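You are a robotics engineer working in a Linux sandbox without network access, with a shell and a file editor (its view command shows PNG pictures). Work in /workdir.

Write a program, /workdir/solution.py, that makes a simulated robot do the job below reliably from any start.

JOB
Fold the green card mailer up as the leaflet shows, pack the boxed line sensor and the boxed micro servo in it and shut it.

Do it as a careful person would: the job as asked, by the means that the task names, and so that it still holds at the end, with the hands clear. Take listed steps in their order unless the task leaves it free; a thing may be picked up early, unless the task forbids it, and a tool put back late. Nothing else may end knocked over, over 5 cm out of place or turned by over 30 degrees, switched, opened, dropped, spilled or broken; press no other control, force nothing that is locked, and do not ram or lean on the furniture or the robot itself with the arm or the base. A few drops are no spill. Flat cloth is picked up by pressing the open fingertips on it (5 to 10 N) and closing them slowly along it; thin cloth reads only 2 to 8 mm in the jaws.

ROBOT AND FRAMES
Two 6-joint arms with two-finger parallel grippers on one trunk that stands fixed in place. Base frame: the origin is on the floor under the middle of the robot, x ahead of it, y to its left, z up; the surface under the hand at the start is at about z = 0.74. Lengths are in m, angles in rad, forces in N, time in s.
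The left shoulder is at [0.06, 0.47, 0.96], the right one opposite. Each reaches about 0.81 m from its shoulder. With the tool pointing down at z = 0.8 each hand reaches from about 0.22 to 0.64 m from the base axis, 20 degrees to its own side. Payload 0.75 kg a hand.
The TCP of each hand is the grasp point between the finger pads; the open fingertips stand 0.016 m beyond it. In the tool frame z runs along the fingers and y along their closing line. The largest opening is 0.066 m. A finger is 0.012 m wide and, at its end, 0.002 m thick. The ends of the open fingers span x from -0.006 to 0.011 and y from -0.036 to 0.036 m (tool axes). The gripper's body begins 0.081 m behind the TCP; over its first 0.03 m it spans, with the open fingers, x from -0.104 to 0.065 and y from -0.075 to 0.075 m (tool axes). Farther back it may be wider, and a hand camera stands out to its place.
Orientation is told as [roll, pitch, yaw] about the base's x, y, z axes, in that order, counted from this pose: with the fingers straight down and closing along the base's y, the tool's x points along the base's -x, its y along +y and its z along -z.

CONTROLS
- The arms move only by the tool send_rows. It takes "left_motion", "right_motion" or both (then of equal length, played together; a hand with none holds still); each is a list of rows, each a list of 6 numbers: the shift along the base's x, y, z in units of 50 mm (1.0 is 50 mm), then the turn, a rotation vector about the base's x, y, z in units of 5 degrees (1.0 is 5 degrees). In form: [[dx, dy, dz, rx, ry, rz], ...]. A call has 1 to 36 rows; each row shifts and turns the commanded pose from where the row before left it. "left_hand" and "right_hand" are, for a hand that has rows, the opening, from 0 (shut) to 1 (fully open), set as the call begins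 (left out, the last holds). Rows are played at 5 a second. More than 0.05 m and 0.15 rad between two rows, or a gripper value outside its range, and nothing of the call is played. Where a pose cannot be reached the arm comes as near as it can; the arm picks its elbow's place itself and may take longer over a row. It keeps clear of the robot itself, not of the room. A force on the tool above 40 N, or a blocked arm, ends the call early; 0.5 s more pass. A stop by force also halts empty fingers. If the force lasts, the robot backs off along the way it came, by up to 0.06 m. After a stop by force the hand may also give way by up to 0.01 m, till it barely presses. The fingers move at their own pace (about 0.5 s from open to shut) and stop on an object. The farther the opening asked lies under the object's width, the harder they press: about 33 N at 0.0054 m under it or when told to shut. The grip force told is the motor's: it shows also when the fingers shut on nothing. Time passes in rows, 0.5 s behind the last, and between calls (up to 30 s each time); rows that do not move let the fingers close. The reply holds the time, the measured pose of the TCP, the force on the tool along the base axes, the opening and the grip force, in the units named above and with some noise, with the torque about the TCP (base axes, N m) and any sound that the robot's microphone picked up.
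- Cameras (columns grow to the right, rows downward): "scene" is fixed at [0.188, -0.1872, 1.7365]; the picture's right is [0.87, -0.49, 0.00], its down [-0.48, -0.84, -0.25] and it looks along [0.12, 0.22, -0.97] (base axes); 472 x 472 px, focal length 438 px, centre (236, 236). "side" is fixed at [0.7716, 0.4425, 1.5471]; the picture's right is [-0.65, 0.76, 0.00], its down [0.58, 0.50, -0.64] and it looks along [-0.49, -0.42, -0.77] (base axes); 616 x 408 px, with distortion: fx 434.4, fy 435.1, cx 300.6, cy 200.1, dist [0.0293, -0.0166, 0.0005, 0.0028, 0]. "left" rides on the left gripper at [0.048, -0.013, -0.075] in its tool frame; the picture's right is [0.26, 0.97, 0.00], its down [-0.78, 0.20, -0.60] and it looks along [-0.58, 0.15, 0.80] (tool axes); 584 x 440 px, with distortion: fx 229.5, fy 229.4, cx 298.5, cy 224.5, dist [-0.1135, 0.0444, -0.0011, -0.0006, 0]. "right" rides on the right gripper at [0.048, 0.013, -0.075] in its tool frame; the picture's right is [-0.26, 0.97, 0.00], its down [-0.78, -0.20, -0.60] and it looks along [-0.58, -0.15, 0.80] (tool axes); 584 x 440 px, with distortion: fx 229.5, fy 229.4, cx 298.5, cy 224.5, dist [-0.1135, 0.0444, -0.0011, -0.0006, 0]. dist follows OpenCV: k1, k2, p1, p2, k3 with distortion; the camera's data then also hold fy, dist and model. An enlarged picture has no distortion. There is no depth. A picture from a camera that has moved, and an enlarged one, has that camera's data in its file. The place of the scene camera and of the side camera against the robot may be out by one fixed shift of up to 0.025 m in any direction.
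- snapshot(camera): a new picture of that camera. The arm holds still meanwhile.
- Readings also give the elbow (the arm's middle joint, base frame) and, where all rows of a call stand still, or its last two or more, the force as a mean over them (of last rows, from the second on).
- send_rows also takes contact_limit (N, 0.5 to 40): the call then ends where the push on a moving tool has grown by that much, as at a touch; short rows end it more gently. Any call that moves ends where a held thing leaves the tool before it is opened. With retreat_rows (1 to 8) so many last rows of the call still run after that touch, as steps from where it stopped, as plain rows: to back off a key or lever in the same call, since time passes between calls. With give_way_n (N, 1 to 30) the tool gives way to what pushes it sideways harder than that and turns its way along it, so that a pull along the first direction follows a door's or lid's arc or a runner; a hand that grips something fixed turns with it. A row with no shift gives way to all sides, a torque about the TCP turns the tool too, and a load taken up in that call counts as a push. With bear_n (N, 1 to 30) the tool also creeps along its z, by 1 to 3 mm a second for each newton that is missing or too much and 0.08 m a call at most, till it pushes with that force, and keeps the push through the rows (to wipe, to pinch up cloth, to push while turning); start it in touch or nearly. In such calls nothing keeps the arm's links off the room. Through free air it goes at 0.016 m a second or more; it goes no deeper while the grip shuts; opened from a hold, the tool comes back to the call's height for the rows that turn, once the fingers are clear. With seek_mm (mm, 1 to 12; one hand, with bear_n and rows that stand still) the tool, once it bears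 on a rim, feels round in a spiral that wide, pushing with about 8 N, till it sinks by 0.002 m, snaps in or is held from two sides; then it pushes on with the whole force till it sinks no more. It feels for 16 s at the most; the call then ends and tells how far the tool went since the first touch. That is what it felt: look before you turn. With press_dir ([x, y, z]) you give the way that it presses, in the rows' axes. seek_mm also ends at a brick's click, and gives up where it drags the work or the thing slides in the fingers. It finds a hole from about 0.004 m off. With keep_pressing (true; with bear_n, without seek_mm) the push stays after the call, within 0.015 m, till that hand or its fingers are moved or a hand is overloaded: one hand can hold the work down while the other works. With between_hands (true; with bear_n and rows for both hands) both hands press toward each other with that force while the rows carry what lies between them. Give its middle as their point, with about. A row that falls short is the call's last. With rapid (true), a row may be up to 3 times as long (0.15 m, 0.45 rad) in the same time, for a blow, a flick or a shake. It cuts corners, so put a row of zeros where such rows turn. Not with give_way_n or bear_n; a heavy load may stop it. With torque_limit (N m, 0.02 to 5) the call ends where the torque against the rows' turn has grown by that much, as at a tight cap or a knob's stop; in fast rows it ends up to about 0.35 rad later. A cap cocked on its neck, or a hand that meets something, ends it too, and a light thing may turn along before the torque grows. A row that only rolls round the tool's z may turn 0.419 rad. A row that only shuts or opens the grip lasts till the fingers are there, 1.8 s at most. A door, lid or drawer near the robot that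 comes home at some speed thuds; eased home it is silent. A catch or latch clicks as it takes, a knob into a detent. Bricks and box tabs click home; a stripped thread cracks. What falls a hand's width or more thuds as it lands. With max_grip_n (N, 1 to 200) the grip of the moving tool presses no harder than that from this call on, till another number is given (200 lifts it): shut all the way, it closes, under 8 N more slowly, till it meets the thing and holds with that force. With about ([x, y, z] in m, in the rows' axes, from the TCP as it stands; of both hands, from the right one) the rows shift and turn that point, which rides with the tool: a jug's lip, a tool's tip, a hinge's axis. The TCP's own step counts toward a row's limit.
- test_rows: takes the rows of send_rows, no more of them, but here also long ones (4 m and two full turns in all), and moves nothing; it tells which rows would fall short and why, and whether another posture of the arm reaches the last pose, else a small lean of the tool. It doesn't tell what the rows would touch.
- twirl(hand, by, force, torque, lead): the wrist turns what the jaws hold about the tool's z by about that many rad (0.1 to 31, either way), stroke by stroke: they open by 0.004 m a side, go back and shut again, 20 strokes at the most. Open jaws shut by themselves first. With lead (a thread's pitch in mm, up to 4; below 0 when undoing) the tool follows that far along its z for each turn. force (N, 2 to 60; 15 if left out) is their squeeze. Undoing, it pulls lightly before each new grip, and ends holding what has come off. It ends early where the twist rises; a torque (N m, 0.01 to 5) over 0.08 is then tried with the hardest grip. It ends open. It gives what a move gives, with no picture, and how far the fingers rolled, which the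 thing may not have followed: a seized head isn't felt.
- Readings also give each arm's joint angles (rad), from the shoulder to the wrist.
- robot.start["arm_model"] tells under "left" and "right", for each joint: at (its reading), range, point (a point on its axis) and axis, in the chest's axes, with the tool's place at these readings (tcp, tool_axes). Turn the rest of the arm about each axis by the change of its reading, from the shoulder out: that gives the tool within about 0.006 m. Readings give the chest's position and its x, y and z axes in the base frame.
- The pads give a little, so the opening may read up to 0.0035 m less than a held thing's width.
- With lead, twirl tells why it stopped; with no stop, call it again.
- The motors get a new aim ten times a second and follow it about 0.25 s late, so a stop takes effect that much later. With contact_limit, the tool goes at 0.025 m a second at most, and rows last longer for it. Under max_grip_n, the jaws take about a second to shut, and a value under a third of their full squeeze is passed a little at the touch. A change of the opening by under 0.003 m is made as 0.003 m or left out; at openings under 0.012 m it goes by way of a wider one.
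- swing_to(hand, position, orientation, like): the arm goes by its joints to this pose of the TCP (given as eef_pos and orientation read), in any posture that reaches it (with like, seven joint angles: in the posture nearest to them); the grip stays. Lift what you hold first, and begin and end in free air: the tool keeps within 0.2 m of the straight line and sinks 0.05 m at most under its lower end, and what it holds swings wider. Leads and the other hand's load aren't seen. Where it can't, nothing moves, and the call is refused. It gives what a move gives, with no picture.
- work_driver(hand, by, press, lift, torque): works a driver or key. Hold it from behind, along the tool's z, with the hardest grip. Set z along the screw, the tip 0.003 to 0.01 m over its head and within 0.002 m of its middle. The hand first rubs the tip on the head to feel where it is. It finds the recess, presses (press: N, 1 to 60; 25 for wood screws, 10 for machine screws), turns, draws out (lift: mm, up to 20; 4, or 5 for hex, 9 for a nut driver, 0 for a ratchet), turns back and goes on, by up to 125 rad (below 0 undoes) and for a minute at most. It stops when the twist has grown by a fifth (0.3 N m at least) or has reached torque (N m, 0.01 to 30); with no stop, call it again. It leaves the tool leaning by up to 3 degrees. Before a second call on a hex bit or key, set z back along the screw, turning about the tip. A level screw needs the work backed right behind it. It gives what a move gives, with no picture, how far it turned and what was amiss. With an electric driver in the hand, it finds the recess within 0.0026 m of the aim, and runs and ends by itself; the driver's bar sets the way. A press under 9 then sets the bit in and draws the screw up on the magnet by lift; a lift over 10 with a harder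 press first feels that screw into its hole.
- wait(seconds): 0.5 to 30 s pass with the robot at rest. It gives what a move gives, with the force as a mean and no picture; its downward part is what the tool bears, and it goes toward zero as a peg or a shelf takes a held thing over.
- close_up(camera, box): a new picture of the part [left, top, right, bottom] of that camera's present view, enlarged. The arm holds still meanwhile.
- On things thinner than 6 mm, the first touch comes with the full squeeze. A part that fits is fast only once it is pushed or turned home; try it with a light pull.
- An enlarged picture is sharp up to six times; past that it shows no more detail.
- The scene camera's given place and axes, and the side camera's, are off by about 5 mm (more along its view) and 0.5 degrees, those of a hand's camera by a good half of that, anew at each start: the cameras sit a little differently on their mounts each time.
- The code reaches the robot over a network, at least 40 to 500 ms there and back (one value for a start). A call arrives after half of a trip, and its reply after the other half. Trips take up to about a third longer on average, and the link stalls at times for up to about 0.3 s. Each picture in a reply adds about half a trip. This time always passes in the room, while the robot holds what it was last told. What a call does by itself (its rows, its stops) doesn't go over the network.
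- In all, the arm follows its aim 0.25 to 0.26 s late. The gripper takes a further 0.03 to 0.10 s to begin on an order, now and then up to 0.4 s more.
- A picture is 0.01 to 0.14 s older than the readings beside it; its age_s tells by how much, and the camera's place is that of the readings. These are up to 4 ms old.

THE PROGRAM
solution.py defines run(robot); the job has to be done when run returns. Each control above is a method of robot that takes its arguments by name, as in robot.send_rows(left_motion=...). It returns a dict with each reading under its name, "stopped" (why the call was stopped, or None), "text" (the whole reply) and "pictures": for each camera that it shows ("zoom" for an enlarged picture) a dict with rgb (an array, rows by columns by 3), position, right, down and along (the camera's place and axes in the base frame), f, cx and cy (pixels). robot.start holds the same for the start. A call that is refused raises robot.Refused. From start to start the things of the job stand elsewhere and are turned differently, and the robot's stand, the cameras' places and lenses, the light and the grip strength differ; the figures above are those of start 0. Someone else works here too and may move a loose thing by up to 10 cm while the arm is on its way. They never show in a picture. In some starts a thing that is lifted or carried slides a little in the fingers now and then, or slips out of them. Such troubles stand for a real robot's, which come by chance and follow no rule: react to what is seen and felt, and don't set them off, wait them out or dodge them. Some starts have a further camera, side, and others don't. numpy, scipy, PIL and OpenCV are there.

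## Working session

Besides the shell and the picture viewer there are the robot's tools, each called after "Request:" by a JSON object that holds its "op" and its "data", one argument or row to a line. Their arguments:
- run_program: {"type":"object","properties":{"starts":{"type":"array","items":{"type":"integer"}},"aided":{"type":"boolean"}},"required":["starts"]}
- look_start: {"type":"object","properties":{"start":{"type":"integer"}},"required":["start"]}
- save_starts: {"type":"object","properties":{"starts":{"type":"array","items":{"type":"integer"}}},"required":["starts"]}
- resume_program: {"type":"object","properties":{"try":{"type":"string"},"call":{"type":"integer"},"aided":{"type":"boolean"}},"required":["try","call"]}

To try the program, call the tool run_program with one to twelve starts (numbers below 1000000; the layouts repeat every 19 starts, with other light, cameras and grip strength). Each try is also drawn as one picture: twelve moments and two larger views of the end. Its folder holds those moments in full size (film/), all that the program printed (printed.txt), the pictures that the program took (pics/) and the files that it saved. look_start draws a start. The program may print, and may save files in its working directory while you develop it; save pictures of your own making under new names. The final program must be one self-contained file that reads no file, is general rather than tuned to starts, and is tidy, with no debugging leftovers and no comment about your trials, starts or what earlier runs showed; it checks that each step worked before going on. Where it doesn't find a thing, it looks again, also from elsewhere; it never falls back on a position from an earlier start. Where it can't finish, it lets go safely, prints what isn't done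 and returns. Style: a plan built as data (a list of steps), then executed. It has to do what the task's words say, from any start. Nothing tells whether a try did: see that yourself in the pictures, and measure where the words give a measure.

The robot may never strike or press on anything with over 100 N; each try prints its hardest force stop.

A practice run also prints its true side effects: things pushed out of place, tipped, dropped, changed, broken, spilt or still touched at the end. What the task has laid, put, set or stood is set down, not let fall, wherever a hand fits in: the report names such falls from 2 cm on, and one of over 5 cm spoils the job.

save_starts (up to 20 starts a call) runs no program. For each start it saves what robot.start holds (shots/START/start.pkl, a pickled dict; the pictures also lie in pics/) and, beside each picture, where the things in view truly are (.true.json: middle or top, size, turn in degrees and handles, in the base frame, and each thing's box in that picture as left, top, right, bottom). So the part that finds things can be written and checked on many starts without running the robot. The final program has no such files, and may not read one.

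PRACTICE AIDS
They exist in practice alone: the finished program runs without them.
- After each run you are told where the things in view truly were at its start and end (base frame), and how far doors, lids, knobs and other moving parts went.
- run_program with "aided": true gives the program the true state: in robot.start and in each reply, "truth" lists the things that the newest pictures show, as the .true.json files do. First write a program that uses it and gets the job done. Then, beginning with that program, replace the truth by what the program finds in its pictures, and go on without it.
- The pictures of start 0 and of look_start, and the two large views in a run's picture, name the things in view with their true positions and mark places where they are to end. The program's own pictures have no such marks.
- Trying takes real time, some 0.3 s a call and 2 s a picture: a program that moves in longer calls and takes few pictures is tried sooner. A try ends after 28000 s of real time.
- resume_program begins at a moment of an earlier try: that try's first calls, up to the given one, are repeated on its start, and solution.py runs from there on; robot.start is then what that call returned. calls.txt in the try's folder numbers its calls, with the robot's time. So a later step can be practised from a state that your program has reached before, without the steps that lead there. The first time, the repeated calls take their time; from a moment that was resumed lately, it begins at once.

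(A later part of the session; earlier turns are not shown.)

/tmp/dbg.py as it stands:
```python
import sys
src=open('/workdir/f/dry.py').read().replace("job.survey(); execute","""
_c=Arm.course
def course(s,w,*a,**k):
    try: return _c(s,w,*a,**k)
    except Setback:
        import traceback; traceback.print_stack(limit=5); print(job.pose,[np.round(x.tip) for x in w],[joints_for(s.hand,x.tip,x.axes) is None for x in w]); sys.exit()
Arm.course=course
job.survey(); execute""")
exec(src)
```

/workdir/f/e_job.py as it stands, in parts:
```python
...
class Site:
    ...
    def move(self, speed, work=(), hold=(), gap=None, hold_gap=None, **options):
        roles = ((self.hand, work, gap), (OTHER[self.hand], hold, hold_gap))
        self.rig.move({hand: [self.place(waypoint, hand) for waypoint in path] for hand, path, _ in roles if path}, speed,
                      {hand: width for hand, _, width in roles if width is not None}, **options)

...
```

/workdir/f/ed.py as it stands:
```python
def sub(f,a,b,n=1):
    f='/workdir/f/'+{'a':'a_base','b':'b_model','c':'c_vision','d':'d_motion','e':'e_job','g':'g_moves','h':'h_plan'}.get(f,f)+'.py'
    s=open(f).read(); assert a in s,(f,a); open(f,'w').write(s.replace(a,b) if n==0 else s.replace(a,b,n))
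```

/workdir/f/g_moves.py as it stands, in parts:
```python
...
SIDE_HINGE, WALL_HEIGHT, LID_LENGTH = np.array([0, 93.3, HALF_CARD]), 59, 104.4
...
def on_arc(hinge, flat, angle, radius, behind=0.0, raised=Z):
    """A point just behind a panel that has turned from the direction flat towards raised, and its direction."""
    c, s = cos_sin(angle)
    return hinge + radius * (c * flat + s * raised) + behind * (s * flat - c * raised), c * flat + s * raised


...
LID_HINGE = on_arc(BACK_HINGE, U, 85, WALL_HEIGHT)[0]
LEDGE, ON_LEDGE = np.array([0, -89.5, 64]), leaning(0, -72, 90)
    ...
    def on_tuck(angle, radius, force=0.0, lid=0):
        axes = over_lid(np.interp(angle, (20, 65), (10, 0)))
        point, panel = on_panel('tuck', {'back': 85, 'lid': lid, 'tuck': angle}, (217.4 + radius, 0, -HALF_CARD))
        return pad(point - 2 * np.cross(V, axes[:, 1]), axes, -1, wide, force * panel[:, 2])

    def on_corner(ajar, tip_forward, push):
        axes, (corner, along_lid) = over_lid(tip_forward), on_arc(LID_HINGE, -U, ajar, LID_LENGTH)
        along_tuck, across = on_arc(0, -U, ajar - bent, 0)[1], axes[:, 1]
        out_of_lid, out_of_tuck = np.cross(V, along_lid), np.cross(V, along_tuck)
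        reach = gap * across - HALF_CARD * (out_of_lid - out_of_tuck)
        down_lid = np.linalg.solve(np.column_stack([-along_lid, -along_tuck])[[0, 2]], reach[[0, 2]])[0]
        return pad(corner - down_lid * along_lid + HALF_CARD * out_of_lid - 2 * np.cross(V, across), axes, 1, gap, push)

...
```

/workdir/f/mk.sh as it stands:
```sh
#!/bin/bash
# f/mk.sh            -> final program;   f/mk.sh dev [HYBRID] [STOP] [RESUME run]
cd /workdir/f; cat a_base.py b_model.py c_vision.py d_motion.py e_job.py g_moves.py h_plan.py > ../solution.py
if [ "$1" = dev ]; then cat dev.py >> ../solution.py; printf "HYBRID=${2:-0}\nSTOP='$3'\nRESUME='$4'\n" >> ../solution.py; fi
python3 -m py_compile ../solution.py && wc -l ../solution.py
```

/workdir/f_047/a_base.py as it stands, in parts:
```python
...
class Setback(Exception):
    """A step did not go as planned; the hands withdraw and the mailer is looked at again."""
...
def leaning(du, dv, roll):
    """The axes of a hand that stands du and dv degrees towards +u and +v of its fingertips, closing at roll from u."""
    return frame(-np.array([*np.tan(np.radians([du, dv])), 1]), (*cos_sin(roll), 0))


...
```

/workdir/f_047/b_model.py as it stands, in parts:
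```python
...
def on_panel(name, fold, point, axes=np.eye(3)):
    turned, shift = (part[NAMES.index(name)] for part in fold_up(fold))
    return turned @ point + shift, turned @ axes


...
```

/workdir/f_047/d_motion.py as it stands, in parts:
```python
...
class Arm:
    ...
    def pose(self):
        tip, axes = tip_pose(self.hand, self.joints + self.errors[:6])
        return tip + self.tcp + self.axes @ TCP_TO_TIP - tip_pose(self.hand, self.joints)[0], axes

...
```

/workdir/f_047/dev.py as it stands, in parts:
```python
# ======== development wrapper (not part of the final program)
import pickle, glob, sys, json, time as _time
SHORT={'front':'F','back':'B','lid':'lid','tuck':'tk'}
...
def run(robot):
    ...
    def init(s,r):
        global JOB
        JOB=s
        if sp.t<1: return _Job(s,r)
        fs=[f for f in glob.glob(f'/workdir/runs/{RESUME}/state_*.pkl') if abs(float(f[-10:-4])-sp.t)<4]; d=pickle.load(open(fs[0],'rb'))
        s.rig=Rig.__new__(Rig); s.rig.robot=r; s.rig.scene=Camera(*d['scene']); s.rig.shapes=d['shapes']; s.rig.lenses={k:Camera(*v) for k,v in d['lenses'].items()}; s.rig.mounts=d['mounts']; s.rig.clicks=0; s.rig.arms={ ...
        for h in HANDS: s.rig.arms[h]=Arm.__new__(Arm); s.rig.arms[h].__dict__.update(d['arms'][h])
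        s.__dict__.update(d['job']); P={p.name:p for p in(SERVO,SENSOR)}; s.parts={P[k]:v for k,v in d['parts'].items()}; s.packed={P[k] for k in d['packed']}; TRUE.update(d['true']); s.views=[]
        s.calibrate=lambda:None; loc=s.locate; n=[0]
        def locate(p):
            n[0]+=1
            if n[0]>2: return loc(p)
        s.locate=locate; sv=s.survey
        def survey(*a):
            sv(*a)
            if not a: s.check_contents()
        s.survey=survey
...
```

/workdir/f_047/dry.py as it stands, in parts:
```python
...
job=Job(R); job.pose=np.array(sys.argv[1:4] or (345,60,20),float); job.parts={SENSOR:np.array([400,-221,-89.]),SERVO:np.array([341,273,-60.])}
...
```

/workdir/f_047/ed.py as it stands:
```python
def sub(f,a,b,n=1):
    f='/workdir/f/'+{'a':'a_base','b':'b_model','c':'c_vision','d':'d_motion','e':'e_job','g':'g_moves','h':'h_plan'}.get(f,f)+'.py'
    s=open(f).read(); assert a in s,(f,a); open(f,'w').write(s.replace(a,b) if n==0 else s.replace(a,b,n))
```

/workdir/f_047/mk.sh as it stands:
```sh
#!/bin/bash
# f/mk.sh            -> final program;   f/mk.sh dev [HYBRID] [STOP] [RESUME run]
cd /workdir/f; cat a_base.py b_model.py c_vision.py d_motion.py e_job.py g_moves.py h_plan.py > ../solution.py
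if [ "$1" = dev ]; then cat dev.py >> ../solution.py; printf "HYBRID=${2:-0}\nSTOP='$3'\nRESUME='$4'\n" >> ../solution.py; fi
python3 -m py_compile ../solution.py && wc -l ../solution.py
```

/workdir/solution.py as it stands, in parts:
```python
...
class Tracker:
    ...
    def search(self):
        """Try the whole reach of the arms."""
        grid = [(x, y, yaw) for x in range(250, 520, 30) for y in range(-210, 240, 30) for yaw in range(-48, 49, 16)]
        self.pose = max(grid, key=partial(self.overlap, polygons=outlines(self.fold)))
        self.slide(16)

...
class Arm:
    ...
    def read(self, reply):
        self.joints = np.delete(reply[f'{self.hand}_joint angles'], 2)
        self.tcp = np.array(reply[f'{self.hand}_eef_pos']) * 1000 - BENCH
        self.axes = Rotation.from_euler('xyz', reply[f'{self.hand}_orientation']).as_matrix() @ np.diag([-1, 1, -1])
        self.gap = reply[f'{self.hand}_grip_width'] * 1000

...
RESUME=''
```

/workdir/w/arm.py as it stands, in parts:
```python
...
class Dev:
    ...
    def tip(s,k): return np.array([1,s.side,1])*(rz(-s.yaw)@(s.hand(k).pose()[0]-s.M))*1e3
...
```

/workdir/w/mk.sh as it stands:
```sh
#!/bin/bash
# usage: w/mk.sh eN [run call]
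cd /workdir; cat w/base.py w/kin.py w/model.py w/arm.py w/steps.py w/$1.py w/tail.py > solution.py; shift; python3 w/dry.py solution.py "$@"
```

View /tmp/m.png

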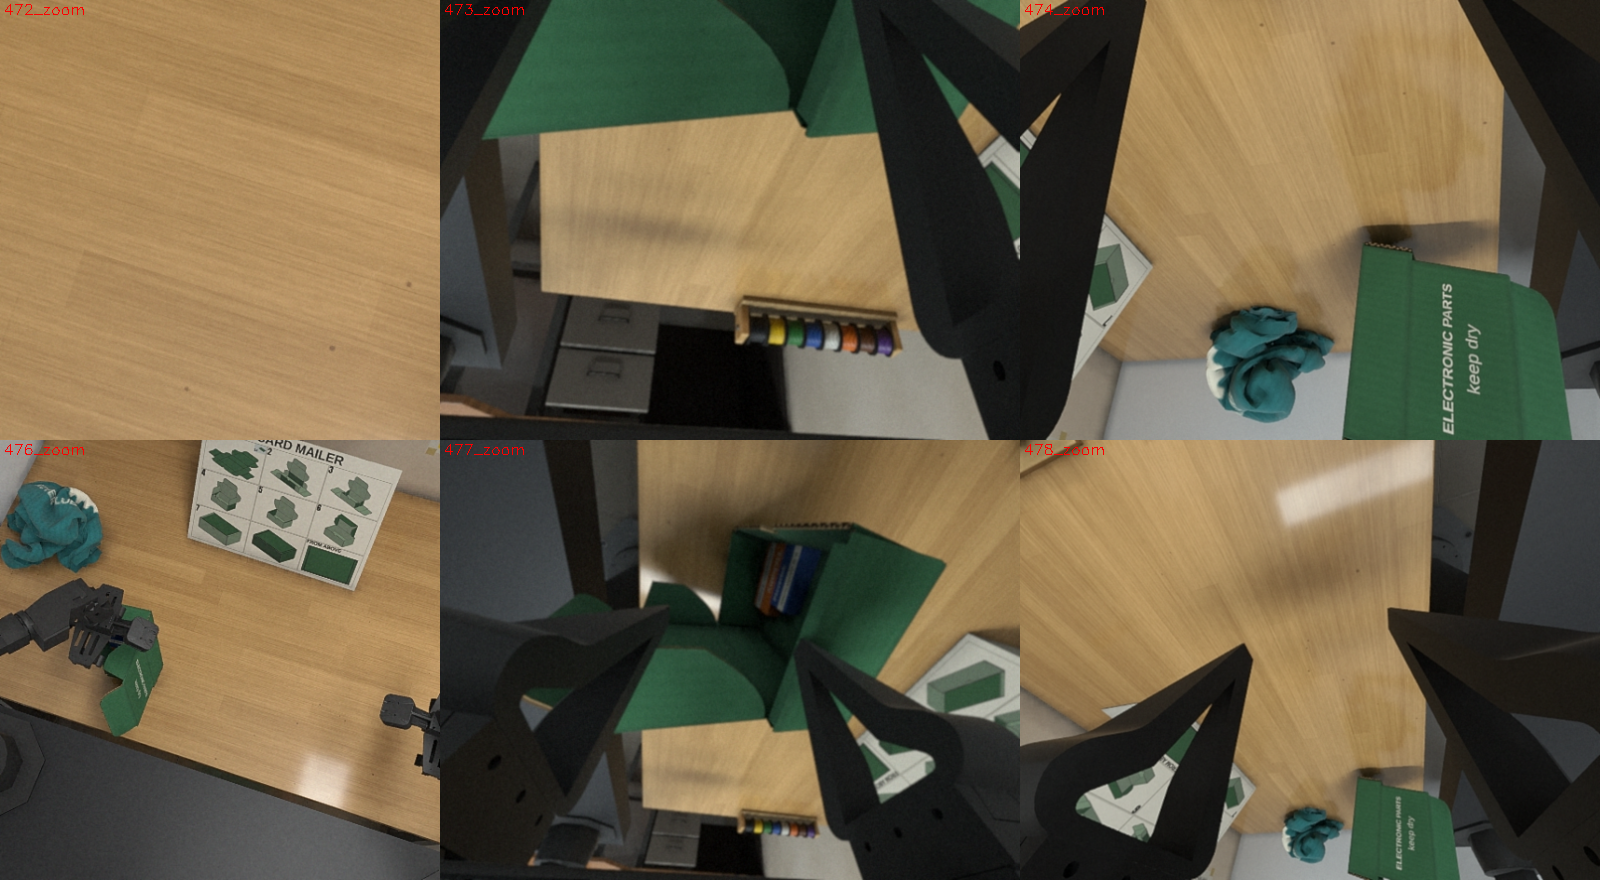

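```bash
cd /workdir; awk '/STEP crease the tuck flap 0/{p=1} p' runs/048_start31/log.txt | cut -c1-170 | head -52; for s in 21 23 30; do echo == $s; awk '/STEP crease the tuck flap 0/{p=1} p' runs/048_start$s/log.txt | grep "1382\|1398\|1402\|1429\|1431\|1435\|1438\|SURVEY" | cut -c1-130; done
```

```text
STEP crease the tuck flap 0
  741 crease_tuck:1395 l[61 9 256]e[2 -1 -3]F[-5 6 -2]g60 r[2 -109 114]e[2 1 -1]F[-2 -1 2]g0 M[391 8 -1] F86 B90 
  743 hold_ledge:1380 l[62 -0 232]e[2 -0 -1]F[2 -1 2]g60 r[1 -88 79]e[1 2 -1]F[-2 -1 2]g0 M[391 8 -1] F86 B90 
  744 hold_ledge:1381 r[1 -88 73]e[1 1 1]F[-2 -2 2]g0 M[391 8 -1] F86 B90 
  746 hold_ledge:1382 r[-0 -87 64]e[-0 3 0]F[-5 -6 17]g0 M[391 8 -1] F86 B90 Rt91 Ri90 
  747 crease_tuck:1397 l[73 -0 177]e[-1 -0 2]F[1 -1 1]g60 M[391 8 -1] F86 B90 Rt91 Ri90 
  751 crease_tuck:1398 l[62 -3 170]e[-6 -3 -4]F[-0 0 -0]g3 M[403 9 -2] F86 B88 lid3 tk33 Rt90 Ri89 stopped in row 8 (left hand): the held thing left the tool; the command
  754 crease_tuck:1399 l[59 -3 169]e[-3 -3 3]F[-2 3 2]g7 M[403 10 -2] F86 B88 lid3 tk76 Rt90 Ri89 
  757 crease_tuck:1400 l[66 1 176]e[-2 1 2]F[-3 4 -1]g6 M[403 10 -2] F86 B88 tk36 Rt90 Ri89 stopped in row 2 (left hand): the held thing left the tool; the commanded pose
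  759 crease_tuck:1401 l[34 -3 226]e[-2 -3 3]F[2 -2 -2]g24 M[403 10 -2] F86 B88 tk36 Rt90 Ri89 
  762 crease_tuck:1402 l[-19 148 250]e[1 -2 10]F[2 -2 1]g24 r[6 -127 110]e[6 2 -5]F[3 2 -3]g0 M[403 10 -2] F86 B88 tk36 Rt90 Ri89 
  766 to_lookout:789 l[-65 300 220]e[0 -1 10]F[2 -2 1]g66 r[-46 -318 207]e[4 0 -3]F[0 -0 -2]g66 M[403 10 -2] Rt90 Ri89 
765.8 SURVEY [405.2 9.5 -2.0] q0.89 F86 B90 lid-3 tk37 Lo90 Lt84 Li95 Lfe90 Lbe90 Lw94 Ro90 Rt84 Ri95 Rfe90 Rbe90 Rw95 | dpose[2.2 -0.5 0.0] Rt:90/84 Ri:89/95
   packed {'line sensor': '[6 -33 0]', 'micro servo': '[9 37 2]'}
  769 carry_tray:1491 l[-66 41 107]e[-2 1 6]F[-2 3 0]g30 M[403 10 -2] F86 B88 tk36 
  770 carry_tray:1492 l[-63 31 78]e[-3 -1 6]F[-3 3 0]g30 M[403 10 -2] F86 B88 tk36 
  771 carry_tray:1493 l[-59 22 30]e[-3 -0 3]F[-2 4 1]g30 M[403 10 -2] F86 B88 tk36 
  773 carry_tray:1494 l[-57 20 30]e[-1 -2 3]F[-1 1 0]g2 M[405 11 -1]/2 F86 B88 tk36 
  774 carry_tray:1497 l[-55 22 30]e[1 -0 3]F[2 -3 -3]g2 M[400 11 1]/2 F86 B88 tk36 
  774 carry_tray:1497 l[-55 21 30]e[0 -1 3]F[3 -4 -2]g2 M[391 8 1]/2 F86 B88 tk36 
  775 carry_tray:1497 l[-55 23 30]e[1 1 3]F[4 -4 -3]g2 M[383 6 2]/2 F86 B88 tk36 
  776 carry_tray:1498 l[-54 22 31]e[2 -0 5]F[3 -2 -0]g30 M[383 6 2] F86 B88 tk36 
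  779 carry_tray:1499 l[-57 150 175]e[3 0 5]F[3 -4 -0]g30 M[383 6 2] F86 B88 tk36 
  780 to_lookout:789 l[-44 313 216]e[3 3 6]F[4 -3 1]g66 r[-41 -309 210]e[5 1 -0]F[1 -1 -1]g66 M[383 6 2]  
780.2 SURVEY [384.9 5.1 2.1] q0.88 F86 B89 lid-3 tk37 Lo90 Lt84 Li95 Lfe90 Lbe90 Lw94 Ro90 Rt84 Ri95 Rfe90 Rbe90 Rw95 | dpose[1.9 -0.9 0.1] Rt:90/84 Ri:89/95
   packed {'line sensor': '[5 -33 -1]', 'micro servo': '[9 38 1]'}
STEP shut the lid 0
  786 shut_lid:1427 l[44 10 256]e[-1 -0 1]F[-4 4 -1]g62 r[2 -112 109]e[2 -2 -6]F[-3 -1 1]g0 M[383 6 2] F86 B88 tk36 
  787 hold_ledge:1380 l[96 1 225]e[2 1 2]F[-5 5 -2]g62 r[0 -91 75]e[0 -1 -5]F[-2 -2 2]g0 M[383 6 2] F86 B88 tk36 
  788 hold_ledge:1381 r[2 -89 70]e[2 1 -2]F[-2 -2 2]g0 M[383 6 2] F86 B88 tk36 
  790 hold_ledge:1382 r[2 -87 64]e[2 2 -0]F[-4 -5 16]g0 M[383 6 2] F86 B88 tk36 
  793 shut_lid:1429 l[53 -1 170]e[3 -1 14]F[-0 2 10]g62 M[383 6 2] F86 B88 lid13 tk68 
  794 shut_lid:1430 l[39 -1 166]e[4 -1 20]F[-0 1 9]g40 M[383 6 2] F86 B88 lid15 tk80 
  797 shut_lid:1431 l[-32 -3 80]e[-11 -4 5]F[-8 6 10]g40 M[392 6 -2] F86 B88 lid85 tk52 
  798 shut_lid:1433 l[-29 -4 80]e[-7 -4 13]F[-9 8 16]g40 M[396 4 -4] F86 B86 lid88 tk41 
  800 shut_lid:1434 l[-39 1 76]e[-1 1 -1]F[0 -3 0]g40 M[396 4 -4] F86 B86 lid84 tk40 
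  802 shut_lid:1435 l[-43 -1 69]e[4 -1 5]F[-0 0 10]g40 M[396 4 -4] F86 B86 lid92 tk19 
  814 shut_lid:1436 M[396 4 -4] F86 B86 lid92 tk14 
  816 shut_lid:1437 l[-50 38 133]e[-0 -2 3]F[2 -3 -1]g40 M[396 4 -4] F86 B86 lid57 tk29 
  818 shut_lid:1438 r[4 -130 118]e[4 -0 3]F[2 1 -2]g0 M[395 5 -4] F86 B86 lid57 tk29 
  823 to_lookout:789 l[-39 304 216]e[0 -2 6]F[3 -2 0]g66 r[-59 -313 213]e[3 0 3]F[0 0 -2]g66 M[395 5 -4]  
822.6 SURVEY [397.3 3.7 -3.9] q0.93 F86 B87 lid56 tk30 Lo90 Lt84 Li95 Lfe90 Lbe90 Lw92 Ro90 Rt84 Ri95 Rfe90 Rbe90 Rw94 | dpose[2.3 -1.3 0.1] Rt:92/84 Ri:87/95
   packed {'line sensor': '[-4 -32 5]', 'micro servo': '[-8 39 7]'}
  826 carry_tray:1491 l[-67 36 102]e[-4 -4 1]F[-2 4 0]g30 M[405 -20 2] F86 B86 lid69 tk35 
PRINT Setback while trying to shut the lid: the mailer has been moved
  827 withdraw:943 l[-68 33 103]e[-1 -4 1]F[1 1 0]g42 r[-37 -317 214]e[1 -0 0]F[-3 0 -0]g66 M[407 -21 1] F86 B86 lid69 tk35 
  830 withdraw:944 l[-78 190 176]e[0 -2 6]F[2 -3 0]g42 r[-37 -317 214]e[1 -0 1]F[-2 -1 -0]g66 M[407 -21 1] F86 B86 lid57 tk35 
  832 to_lookout:789 l[-85 300 216]e[-2 -2 6]F[-1 -0 -2]g66 r[-39 -317 213]e[2 0 3]F[3 1 0]g66 M[407 -21 1] tk35 
831.5 SURVEY [408.8 -21.8 1.4] q0.97 F87 B86 lid56 tk36 Lo90 Lt84 Li95 Lfe90 Lbe90 Lw87 Ro90 Rt84 Ri95 Rfe90 Rbe90 Rw95 | dpose[1.8 -0.8 0.4] Rt:92/84 Ri:87/95 Lw:94/87
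   packed {'line sensor': '[-18 -6 0]', 'micro servo': '[-15 65 2]'}
  834 carry_tray:1491 r[-65 -44 105]e[-2 -4 3]F[-3 -3 0]g30 M[417 5 -2] F86 B86 lid69 
PRINT Setback while trying to shut the lid: the mailer has been moved
== 21
  866 hold_ledge:1382 r[0 -88 64]e[0 1 0]F[-3 -6 17]g0 M[397 2 -3] F87 B89 
  870 crease_tuck:1398 l[63 -5 174]e[-5 -5 0]F[-1 1 0]g8 M[401 4 -5]/1 F87 B89 tk29 
  882 crease_tuck:1402 l[-20 146 247]e[0 -4 7]F[2 -3 0]g23 r[6 -131 115]e[6 -2 0]F[3 2 -2]g0 M[402 4 -5] F87 B89 tk37 
886.5 SURVEY [400.6 6.6 -4.6] q0.88 F88 B90 lid-4 tk40 Lo90 Lt84 Li95 Lfe90 Lbe90 Lw91 Ro90 Rt84 Ri95 Rfe90 Rbe90 Rw93 | dpose[-1.
905.2 SURVEY [380.8 1.9 2.2] q0.85 F88 B91 lid-5 tk38 Lo90 Lt84 Li95 Lfe90 Lbe90 Lw92 Ro90 Rt84 Ri95 Rfe90 Rbe90 Rw92 | dpose[-1.2
  918 hold_ledge:1382 r[1 -88 64]e[1 1 -0]F[-3 -6 16]g0 M[382 0 2] F87 B89 tk37 
  921 shut_lid:1429 l[49 -2 162]e[-0 -2 6]F[-3 2 6]g62 M[382 0 2] F87 B89 lid9 tk98 
  926 shut_lid:1431 l[-29 -6 77]e[-7 -6 2]F[-1 -2 4]g40 M[382 0 2] F87 B89 lid72 tk107 
  931 shut_lid:1435 l[-47 2 62]e[-0 2 -2]F[2 -1 5]g39 M[383 0 2] F87 B89 lid93 tk86 
  949 shut_lid:1438 r[2 -130 116]e[2 -0 1]F[3 1 -2]g0 M[383 1 2] F87 B89 lid93 tk86 
953.3 SURVEY [381.3 3.1 2.3] q0.85 F88 B90 lid91 tk85 Lo90 Lt84 Li95 Lfe90 Lbe90 Lw92 Ro90 Rt84 Ri95 Rfe90 Rbe90 Rw92 | dpose[-1.7
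== 23
  801 hold_ledge:1382 r[0 -86 64]e[0 3 -0]F[-4 -4 16]g0 M[381 2 2] F87 B90 Rt84 
  804 crease_tuck:1398 l[64 -4 174]e[-3 -5 0]F[-2 1 2]g8 M[384 4 0]/1 F87 B88 tk30 Rt86 Ri94 
  814 crease_tuck:1402 l[-16 147 245]e[4 -3 5]F[2 -3 -0]g24 r[6 -127 117]e[6 3 2]F[2 1 -2]g0 M[385 4 0] F87 B88 tk37 Rt86 Ri93 
818.7 SURVEY [387.3 3.4 -0.5] q0.86 F88 B88 tk37 Lo90 Lt84 Li95 Lfe90 Lbe90 Lw93 Ro90 Rt84 Ri95 Rfe90 Rbe90 Rw95 | dpose[2.3 -0.6 
  829 hold_ledge:1382 r[1 -87 64]e[1 3 0]F[-2 -4 15]g0 M[385 4 0] F87 B88 tk37 
  832 shut_lid:1429 l[51 -1 161]e[2 -1 5]F[-0 2 7]g62 M[385 4 0] F87 B88 lid10 tk103 
  836 shut_lid:1431 l[-27 -6 76]e[-6 -5 1]F[-2 -1 5]g39 M[385 4 0] F87 B91 lid69 tk116 
  840 shut_lid:1435 l[-42 2 63]e[5 2 -1]F[0 0 6]g39 M[385 4 0] F86 B91 lid91 tk88 
  857 shut_lid:1438 r[6 -129 117]e[6 1 2]F[2 2 -4]g0 M[385 4 0] F86 B91 lid91 tk88 
861.7 SURVEY [387.7 3.9 -0.5] q0.86 F88 B92 lid83 tk96 Lo90 Lt84 Li95 Lfe90 Lbe90 Lw88 Ro90 Rt84 Ri95 Rfe90 Rbe90 Rw89 | dpose[2.7
== 30
  750 hold_ledge:1382 r[1 -88 64]e[1 1 -0]F[-4 -4 16]g0 M[397 9 0] F87 B90 Rt90 Ri91 
  753 crease_tuck:1398 l[65 -3 173]e[-3 -3 -1]F[-1 1 3]g8 M[400 10 -2]/1 F87 B89 lid-3 tk33 Rt90 Ri90 
  764 crease_tuck:1402 l[-21 151 246]e[-1 1 6]F[3 -3 -0]g23 r[3 -130 110]e[3 0 -5]F[3 2 -3]g0 M[401 11 -2] F87 B88 tk38 Rt89 Ri90 
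767.7 SURVEY [403.4 5.6 -2.7] q0.92 F87 B88 tk38 Lo90 Lt84 Li95 Lfe90 Lbe90 Lw95 Ro90 Rt84 Ri95 Rfe90 Rbe90 Rw93 | dpose[2.4 -5.4 
783.1 SURVEY [383.7 2.2 2.5] q0.86 F87 B88 tk37 Lo90 Lt84 Li95 Lfe90 Lbe90 Lw95 Ro90 Rt84 Ri95 Rfe90 Rbe90 Rw93 | dpose[2.7 -5.8 -
  794 hold_ledge:1382 r[-0 -86 64]e[-0 3 -0]F[-4 -3 17]g0 M[381 8 3] F87 B88 tk38 
  796 shut_lid:1429 l[52 -2 166]e[3 -2 10]F[-1 1 8]g62 M[381 8 3] F87 B88 lid10 tk92 
  801 shut_lid:1431 l[-27 -4 76]e[-5 -4 1]F[-2 -2 4]g40 M[381 8 3] F87 B89 lid71 tk115 
  805 shut_lid:1435 l[-45 2 63]e[2 2 -1]F[1 1 9]g39 M[382 8 3] F87 B89 lid93 tk86 
  822 shut_lid:1438 r[4 -131 114]e[4 -1 -1]F[3 0 -2]g0 M[382 8 3] F87 B89 lid93 tk86 
826.3 SURVEY [384.1 2.7 2.6] q0.91 F90 B89 lid86 tk87 Lo90 Lt84 Li95 Lfe90 Lbe90 Lw89 Ro90 Rt84 Ri95 Rfe90 Rbe90 Rw86 | dpose[2.1 
```

```bash
cd /workdir; for s in 27 31 24; do t=$(grep -B3 "STEP crease the tuck flap 0" runs/048_start$s/log.txt | grep SURVEY | cut -d' ' -f1); echo $s $t; awk -v t=$t '{x=$0; if (match(x,/[0-9]+\.[0-9]+/)) {v=substr(x,RSTART,RLENGTH)+0; if (v>t-5 && v<t+1) print substr(x,1,90)}}' runs/048_start$s/calls.txt; done; head -3 runs/048_start27/calls.txt | cut -c1-150; sed -n '/^LID_HINGE/,/^def press_lid/p' f/g_moves.py | head -30
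```

```text
27 831.7
380 827.9 s send_rows
381 831.7 s send_rows
382 831.9 s close_up
383 832.2 s close_up
384 832.6 s close_up
31 735.4
363 731.8 s send_rows
364 735.4 s send_rows
365 735.5 s close_up
366 735.6 s close_up
367 735.7 s close_up
24 856.9
377 853.1 s send_rows
378 856.9 s send_rows
379 857.2 s close_up
380 857.7 s close_up
1 3.7 s send_rows
2 3.9 s close_up
3 4.5 s close_up
LID_HINGE = on_arc(BACK_HINGE, U, 85, WALL_HEIGHT)[0]
LEDGE, ON_LEDGE = np.array([0, -89.5, 64]), leaning(0, -72, 90)
TO_LEDGE = [((-30, -230, 160), leaning(0, -30, 90)), ((0, -110, 115), ON_LEDGE)]
OFF_LEDGE = [(LEDGE, ON_LEDGE), (LEDGE + 16 * Z, ON_LEDGE), ((0, -130, 115), ON_LEDGE)]


def over_lid(tip_forward):
    return turn(V, -tip_forward) @ leaning(0, np.interp(tip_forward, (0, 30), (31, 8)), 0)


def hold_ledge(site, work):
    """Pin the tray with the back of a finger on its far side wall, clear of the lid's way."""
    site.move(100, work, [(LEDGE + 26 * Z, ON_LEDGE), (LEDGE + 16 * Z, ON_LEDGE)], trim=True, rest=1)
    site.move(40, hold=[(LEDGE + 8 * Z, ON_LEDGE)], trim=True, rest=1)
    site.move(25, hold=[(LEDGE, ON_LEDGE), (LEDGE, ON_LEDGE, (0, 1.5, -10))], rest=2)
    if np.abs(site.holding_at() - LEDGE)[1:].max() > 5:
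        raise Setback('the finger misses the top of the side wall')


def crease_tuck(site):
    """Take the tuck flap in the fork of the fingers from above and turn it forwards."""
    crease = on_arc(LID_HINGE, -U, 98, LID_LENGTH)[0]
    edge = on_panel('tuck', site.job.fold, (271, 0, 0))[0]

    def fork(angle, radius=12):
        return Waypoint(on_arc(crease, Z, max(angle - 8, 0), radius, 0, -U)[0], over_lid(angle))

    site.approach([((-20, 170, 250), over_lid(15)), (edge + (0, 10, 40), over_lid(0))], TO_LEDGE, 60, 0)
    hold_ledge(site, [(edge + 14 * Z, over_lid(0))])
    site.move(80, [fork(0)])
```

```bash
cd /workdir/f; cat > /tmp/p5.py <<'EOF'
from ed import sub
sub('g','''LEDGE, ON_LEDGE = np.array([0, -89.5, 64]), leaning(0, -72, 90)
TO_LEDGE = [((-30, -230, 160), leaning(0, -30, 90)),''','''LEDGE, ON_LEDGE = np.array([0, -89.5, 67]), leaning(0, -78, 180)
TO_LEDGE = [((-30, -230, 160), leaning(0, -30, 150)),''')
sub('g',"with the back of a finger on its far side wall","with the edge of the shut fingers on its far side wall")
sub('g',"(LEDGE, ON_LEDGE, (0, 1.5, -10))","(LEDGE, ON_LEDGE, (0, 0.5, -8))")
sub('g',"the finger misses the top","the fingers miss the top")
sub('g','''    crease = on_arc(LID_HINGE, -U, 98, LID_LENGTH)[0]
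    edge = on_panel('tuck', site.job.fold, (271, 0, 0))[0]

    def fork(angle, radius=12):
''','''    fold = site.job.fold
    edge = on_panel('tuck', fold, (271, 0, 0))[0]

    def fork(angle, lid_give, radius=12):
        crease = on_panel('tuck', {**fold, 'lid': fold['lid'] + lid_give}, (217.4, 0, 0))[0]
''')
sub('g','''    site.move(80, [fork(0)])
    site.move(50, [fork(0), fork(12), fork(40)], gap=7, rest=1)
    site.move(80, [fork(65), fork(88)], rest=3)
    site.move(100, [fork(65), fork(40)])
    site.move(100, [fork(40, 70)], gap=24, rest=1)
    site.move(150, [fork(40, 85), ''','''    site.move(80, [fork(0, 0)])
    site.move(50, [fork(0, 0), fork(12, 1), fork(40, 5)], gap=7, rest=1)
    site.move(80, [fork(65, 5), fork(88, 4)], rest=3)
    site.move(100, [fork(65, 3), fork(40, 1)])
    site.move(100, [fork(40, 1, 70)], gap=24, rest=1)
    site.move(150, [fork(40, 1, 85), ''')
sub('g',"on_panel('tuck', {'back': 85, 'lid': lid,","on_panel('tuck', {'back': 88, 'lid': lid,")
sub('g',"[on_tuck(start, 42), on_tuck(65, 42, 1.5, 3), on_tuck(90, 42, 2, 5), on_tuck(106, 42, 2, 5)], rest=1)",
 "[on_tuck(start, 42), on_tuck(65, 41, 1.5, 4), on_tuck(88, 40, 2, 7), on_tuck(104, 40, 2, 7)], rest=1)")
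sub('g','''    site.move(50, [on_corner(86, 0, (0, 0, -2))], gap=gap, rest=1)
''','''    site.move(50, [on_corner(86, 0, (0, 0, -2))], gap=gap, rest=1)
    if site.arm.pose()[0][2] > on_corner(86, 0, 0).tip[2] + 14:
        raise Setback('the tuck flap does not bend far enough')
''')
EOF
PYTHONPATH=. python3 /tmp/p5.py;  python3 /tmp/dbg.py 349 2 1 2>&1 | tail -8; python3 margins.py tuck lid; ./mk.sh dev 0 '' '048_start*'
```

```text
    set_front_wall:147 lrail-lid=7
    set_wing:365 lrail-left wing=8
sim time 904
sim time 904
== crease the tuck flap 23
 x 365  0.21plate412  0.17J6   415 |  0.21plate412  0.15J6   415 |  0.21plate412  0.13J6   415
 x 380  0.21plate412  0.20J6   415 |  0.21plate412  0.19J6   415 |  0.21plate412  0.17J6   415
 x 395  0.21plate412  0.21plate412 |  0.21plate412  0.21plate412 |  0.21plate412  0.10J3   408
 x 410  0.22plate412  0.22plate412 |  0.22plate412  0.14J3   408 |  0.22plate412 -1.00reach408
== shut the lid 25
 x 365  0.11plate448  0.11plate448 |  0.11plate448  0.11plate448 |  0.11plate448  0.11plate448
 x 380  0.19plate448  0.18plate448 |  0.19plate448  0.18plate448 |  0.19plate448  0.17J6   453
 x 395  0.26plate448  0.24J6   453 |  0.26plate448  0.22J6   453 |  0.26plate448  0.08J3   394
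 x 410  0.34plate448  0.28J6   453 |  0.34plate448  0.16J3   394 |  0.18J3   394 -1.00reach394
1755 ../solution.py
```

```bash
cd /workdir/f; python3 - <<'EOF'
s=open('dev.py').read()
s=s.replace("glob.glob(f'/workdir/runs/{RESUME}/state_*.pkl')","glob.glob(f\"/workdir/runs/{RESUME}_start{re.search(r'start(\\d+)',os.getcwd())[1]}/state_*.pkl\")".replace("{re.search(r'start(\\d+)',os.getcwd())[1]}","{os.getcwd().split('start')[1].split('_')[0]}"))
s=s.replace("import pickle, glob,","import os, pickle, glob,")
open('dev.py','w').write(s)
EOF
grep -n "RESUME" dev.py | cut -c1-200; ./mk.sh dev 0 '' '048'; python3 -c "import ast;ast.parse(open('../solution.py').read())"; ls ../runs | tail -30 | tr '\n' ' '
```

```text
89:        fs=[f for f in glob.glob(f"/workdir/runs/{RESUME}_start{os.getcwd().split('start')[1].split('_')[0]}/state_*.pkl") if abs(float(f[-10:-4])-sp.t)<4]; d=pickle.load(open(fs[0],'rb'))
1755 ../solution.py
045_start15 045_start2 045_start5 045_start7 046_start0 046_start11 046_start12 046_start15 046_start2 046_start5 046_start7 046_start9 047_start0 047_start1 047_start10 047_start13 047_start14 047_start16 047_start17 047_start18 047_start3 047_start4 047_start6 047_start8 048_start21 048_start23 048_start24 048_start27 048_start30 048_start31 
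```

Request:
{"op": "resume_program", "data": {
  "try": "048_start27",
  "call": 381,
  "aided": true
}}

```text
start 27: the program crashed; ended at 834 s after 4 calls; force stops 0; side effects: none; picture: runs/049_start27/film.png
truly, at the start (base frame, m): green card mailer middle [0.338, 0.054, 0.741], turned -65.0 degrees; boxed line sensor middle [0.378, -0.289, 0.748], turned -98.0 degrees; green card mailer inside top [0.341, 0.056, 0.743], turned -65.0 degrees; boxed micro servo middle [0.392, 0.313, 0.748], turned -119.0 degrees; green card mailer left outer wall middle [0.285, 0.165, 0.741], turned to -0.0 degrees (shut 90.0, open 0.0); green card mailer left wall top middle [0.271, 0.195, 0.741], turned to 0.0 degrees (shut 90.0, open 0.0); green card mailer left back ear middle [0.363, 0.192, 0.741], turned to 0.0 degrees (shut 90.0, open 0.0); green card mailer left inner wall middle [0.257, 0.224, 0.741], turned to 0.0 degrees (shut 90.0, open 0.0); green card mailer left front ear middle [0.215, 0.121, 0.741], turned to -0.0 degrees (shut 90.0, open 0.0); green card mailer right front ear middle [0.312, -0.084, 0.741], turned to -0.0 degrees (shut 90.0, open 0.0); green card mailer back wall middle [0.413, 0.09, 0.741], turned to -0.0 degrees (shut 90.0, open 0.0); green card mailer left lid wing middle [0.444, 0.218, 0.741], turned to 0.0 degrees (shut 90.0, open 0.0); green card mailer front wall middle [0.263, 0.018, 0.741], turned to 0.0 degrees (shut 90.0, open 0.0); green card mailer right outer wall middle [0.39, -0.057, 0.741], turned to -0.0 degrees (shut 90.0, open 0.0); green card mailer right wall top middle [0.404, -0.087, 0.741], turned to 0.0 degrees (shut 90.0, open 0.0); green card mailer lid middle [0.487, 0.125,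 0.741], turned to -0.0 degrees (shut 90.0, open 0.0)
truly, at the end (base frame, m): green card mailer middle [0.394, 0.008, 0.741], turned -92.0 degrees; boxed line sensor middle [0.4, -0.025, 0.751], turned -2.0 degrees; green card mailer inside top [0.398, 0.008, 0.743], turned -92.0 degrees; boxed micro servo middle [0.401, 0.045, 0.751], turned 177.0 degrees; green card mailer left lid wing middle [0.431, 0.088, 0.854], turned to 93.5 degrees (shut 90.0, open 0.0); green card mailer right lid wing middle [0.427, -0.074, 0.854], turned to 93.0 degrees (shut 90.0, open 0.0); green card mailer left wall top middle [0.397, 0.098, 0.801], turned to 81.3 degrees (shut 90.0, open 0.0); green card mailer right wall top middle [0.392, -0.082, 0.801], turned to 81.1 degrees (shut 90.0, open 0.0); green card mailer left front ear middle [0.365, 0.099, 0.771], turned to 89.5 degrees (shut 90.0, open 0.0); green card mailer left outer wall middle [0.397, 0.101, 0.771], turned to 89.6 degrees (shut 90.0, open 0.0); green card mailer left inner wall middle [0.397, 0.094, 0.773], turned to 97.9 degrees (shut 90.0, open 0.0); green card mailer right front ear middle [0.36, -0.081, 0.771], turned to 89.5 degrees (shut 90.0, open 0.0); green card mailer right outer wall middle [0.392, -0.086, 0.771], turned to 89.6 degrees (shut 90.0, open 0.0); green card mailer left back ear middle [0.428, 0.097, 0.77], turned to 89.5 degrees (shut 90.0, open 0.0); green card mailer right inner wall middle [0.392, -0.078, 0.773], turned to 98.1 degrees (shut 90.0, open 0.0); green card mailer right back ear middle [0.422, -0.083, 0.77], turned to 89.5 degrees (shut 90.0, open 0.0)
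truly, parts that move: green card mailer left outer wall turns from 90 (shut) to 0 (open) degrees: -0 at the start, -0 to 90.5 on the way, 89.6 at the end; green card mailer left wall top turns from 90 (shut) to 0 (open) degrees: 0 at the start, -0.2 to 98.9 on the way, 81.3 at the end; green card mailer left back ear turns from 90 (shut) to 0 (open) degrees: 0 at the start, -62.4 to 153.5 on the way, 89.5 at the end; green card mailer left inner wall turns from 90 (shut) to 0 (open) degrees: 0 at the start, 0 to 109.4 on the way, 97.9 at the end; green card mailer left front ear turns from 90 (shut) to 0 (open) degrees: -0 at the start, -64.6 to 154.3 on the way, 89.5 at the end; green card mailer right front ear turns from 90 (shut) to 0 (open) degrees: -0 at the start, -64.6 to 152.7 on the way, 89.5 at the end; green card mailer back wall turns from 90 (shut) to 0 (open) degrees: -0 at the start, -0.1 to 157.9 on the way, 89.5 at the end; green card mailer left lid wing turns from 90 (shut) to 0 (open) degrees: 0 at the start, -21 to 160.5 on the way, 93.5 at the end
Traceback (most recent call last):
  File "solution.py", line 1750, in run
    try: _run(sp)
         ~~~~^^^^
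  File "solution.py", line 1637, in run
    job.survey()
    ~~~~~~~~~~^^
  File "solution.py", line 1747, in survey
    if not a: s.check_contents()
              ~~~~~~~~~~~~~~~~^^
  File "solution.py", line 1680, in new
    after(s,a,k,r); return r
    ~~~~~^^^^^^^^^
  File "solution.py", line 1706, in _save
    pickle.dump({'job':d,'parts':{p.name:v for p,v in job.parts.items()},'packed':[p.name for p in job.packed],'scene':tuple(job.rig.scene),'arms':{h:a.__dict__ for h,a in job.rig.arms.items()},'true':TRUE,'shapes':job.rig.shapes,'lenses':{k:tuple(v) for k,v in job.rig.lenses.items()},'mounts':job.rig.mounts},open(f'state_{sp.t:06.1f}.pkl','wb'))
    ~~~~~~~~~~~^^^^^^^^^^^^^^^^^^^^^^^^^^^^^^^^^^^^^^^^^^^^^^^^^^^^^^^^^^^^^^^^^^^^^^^^^^^^^^^^^^^^^^^^^^^^^^^^^^^^^^^^^^^^^^^^^^^^^^^^^^^^^^^^^^^^^^^^^^^^^^^^^^^^^^^^^^^^^^^^^^^^^^^^^^^^^^^^^^^^^^^^^^^^^^^^^^^^^^^^^^^^^^^^^^^^^^^^^^^^^^^^^^^^^^^^^^^^^^^^^^^^^^^^^^^^^^^^^^^^^^^^^^^^^^^^^^^^^^^^^^^^^^^^^^^^^^^^^^^^^^^^^^^^^^^^^^^^^^^^^^^^^^^^^^^^^
AttributeError: Can't get local object 'run.<locals>.init.<locals>.<lambda>'
```

Request:
{"op": "resume_program", "data": {
  "try": "048_start31",
  "call": 364,
  "aided": true
}}

```text
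start 31: the program crashed; ended at 737 s after 4 calls; force stops 0; side effects: none; picture: runs/050_start31/film.png
truly, at the start (base frame, m): green card mailer middle [0.307, 0.132, 0.741], turned -58.0 degrees; boxed line sensor middle [0.408, -0.254, 0.748], turned -80.0 degrees; green card mailer inside top [0.31, 0.134, 0.743], turned -58.0 degrees; boxed micro servo middle [0.392, 0.397, 0.748], turned -97.0 degrees; green card mailer right front ear middle [0.298, -0.008, 0.741], turned to -0.0 degrees (shut 90.0, open 0.0); green card mailer right inner wall middle [0.407, -0.027, 0.741], turned to 0.0 degrees (shut 90.0, open 0.0); green card mailer right wall top middle [0.39, 0.0, 0.741], turned to 0.0 degrees (shut 90.0, open 0.0); green card mailer right outer wall middle [0.373, 0.028, 0.741], turned to -0.0 degrees (shut 90.0, open 0.0); green card mailer left lid wing middle [0.391, 0.308, 0.741], turned to 0.0 degrees (shut 90.0, open 0.0); green card mailer left back ear middle [0.315, 0.272, 0.741], turned to 0.0 degrees (shut 90.0, open 0.0); green card mailer right back ear middle [0.437, 0.08, 0.741], turned to 0.0 degrees (shut 90.0, open 0.0); green card mailer front wall middle [0.236, 0.087, 0.741], turned to 0.0 degrees (shut 90.0, open 0.0); green card mailer lid middle [0.446, 0.22, 0.741], turned to -0.0 degrees (shut 90.0, open 0.0); green card mailer back wall middle [0.377, 0.176, 0.741], turned to -0.0 degrees (shut 90.0, open 0.0); green card mailer left outer wall middle [0.241, 0.235, 0.741], turned to -0.0 degrees (shut 90.0, open 0.0); green card mailer left wall top middle [0.223, 0.263, 0.741], turned to 0.0 degrees (shut 90.0, open 0.0)
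truly, at the end (base frame, m): green card mailer middle [0.391, 0.008, 0.741], turned -91.0 degrees; boxed line sensor middle [0.394, -0.026, 0.751], turned -1.0 degrees; green card mailer inside top [0.395, 0.008, 0.743], turned -91.0 degrees; boxed micro servo middle [0.399, 0.044, 0.751], turned 179.0 degrees; green card mailer left lid wing middle [0.427, 0.088, 0.854], turned to 93.7 degrees (shut 90.0, open 0.0); green card mailer right lid wing middle [0.423, -0.073, 0.854], turned to 95.2 degrees (shut 90.0, open 0.0); green card mailer left wall top middle [0.393, 0.098, 0.801], turned to 81.2 degrees (shut 90.0, open 0.0); green card mailer right wall top middle [0.389, -0.082, 0.801], turned to 80.8 degrees (shut 90.0, open 0.0); green card mailer left front ear middle [0.361, 0.099, 0.771], turned to 89.4 degrees (shut 90.0, open 0.0); green card mailer left outer wall middle [0.393, 0.101, 0.771], turned to 89.6 degrees (shut 90.0, open 0.0); green card mailer left inner wall middle [0.393, 0.094, 0.773], turned to 98.0 degrees (shut 90.0, open 0.0); green card mailer right front ear middle [0.356, -0.082, 0.771], turned to 89.4 degrees (shut 90.0, open 0.0); green card mailer right outer wall middle [0.389, -0.086, 0.771], turned to 89.6 degrees (shut 90.0, open 0.0); green card mailer left back ear middle [0.423, 0.097, 0.77], turned to 89.5 degrees (shut 90.0, open 0.0); green card mailer right inner wall middle [0.389, -0.079, 0.773], turned to 98.4 degrees (shut 90.0, open 0.0); green card mailer right back ear middle [0.419, -0.083, 0.77], turned to 89.5 degrees (shut 90.0, open 0.0)
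truly, parts that move: green card mailer right front ear turns from 90 (shut) to 0 (open) degrees: -0 at the start, -51.2 to 154.6 on the way, 89.4 at the end; green card mailer right inner wall turns from 90 (shut) to 0 (open) degrees: 0 at the start, 0 to 109.5 on the way, 98.4 at the end; green card mailer right wall top turns from 90 (shut) to 0 (open) degrees: 0 at the start, -1 to 98.6 on the way, 80.8 at the end; green card mailer right outer wall turns from 90 (shut) to 0 (open) degrees: -0 at the start, -2.7 to 91 on the way, 89.6 at the end; green card mailer left lid wing turns from 90 (shut) to 0 (open) degrees: 0 at the start, -20.6 to 161.6 on the way, 93.7 at the end; green card mailer left back ear turns from 90 (shut) to 0 (open) degrees: 0 at the start, -56.6 to 154.5 on the way, 89.5 at the end; green card mailer right back ear turns from 90 (shut) to 0 (open) degrees: 0 at the start, -56.6 to 152.7 on the way, 89.5 at the end; green card mailer front wall turns from 90 (shut) to 0 (open) degrees: 0 at the start, 0 to 154.6 on the way, 85.9 at the end
Traceback (most recent call last):
  File "solution.py", line 1750, in run
    try: _run(sp)
         ~~~~^^^^
  File "solution.py", line 1637, in run
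    job.survey()
    ~~~~~~~~~~^^
  File "solution.py", line 1747, in survey
    if not a: s.check_contents()
              ~~~~~~~~~~~~~~~~^^
  File "solution.py", line 1680, in new
    after(s,a,k,r); return r
    ~~~~~^^^^^^^^^
  File "solution.py", line 1706, in _save
    pickle.dump({'job':d,'parts':{p.name:v for p,v in job.parts.items()},'packed':[p.name for p in job.packed],'scene':tuple(job.rig.scene),'arms':{h:a.__dict__ for h,a in job.rig.arms.items()},'true':TRUE,'shapes':job.rig.shapes,'lenses':{k:tuple(v) for k,v in job.rig.lenses.items()},'mounts':job.rig.mounts},open(f'state_{sp.t:06.1f}.pkl','wb'))
    ~~~~~~~~~~~^^^^^^^^^^^^^^^^^^^^^^^^^^^^^^^^^^^^^^^^^^^^^^^^^^^^^^^^^^^^^^^^^^^^^^^^^^^^^^^^^^^^^^^^^^^^^^^^^^^^^^^^^^^^^^^^^^^^^^^^^^^^^^^^^^^^^^^^^^^^^^^^^^^^^^^^^^^^^^^^^^^^^^^^^^^^^^^^^^^^^^^^^^^^^^^^^^^^^^^^^^^^^^^^^^^^^^^^^^^^^^^^^^^^^^^^^^^^^^^^^^^^^^^^^^^^^^^^^^^^^^^^^^^^^^^^^^^^^^^^^^^^^^^^^^^^^^^^^^^^^^^^^^^^^^^^^^^^^^^^^^^^^^^^^^^^^
AttributeError: Can't get local object 'run.<locals>.init.<locals>.<lambda>'
```

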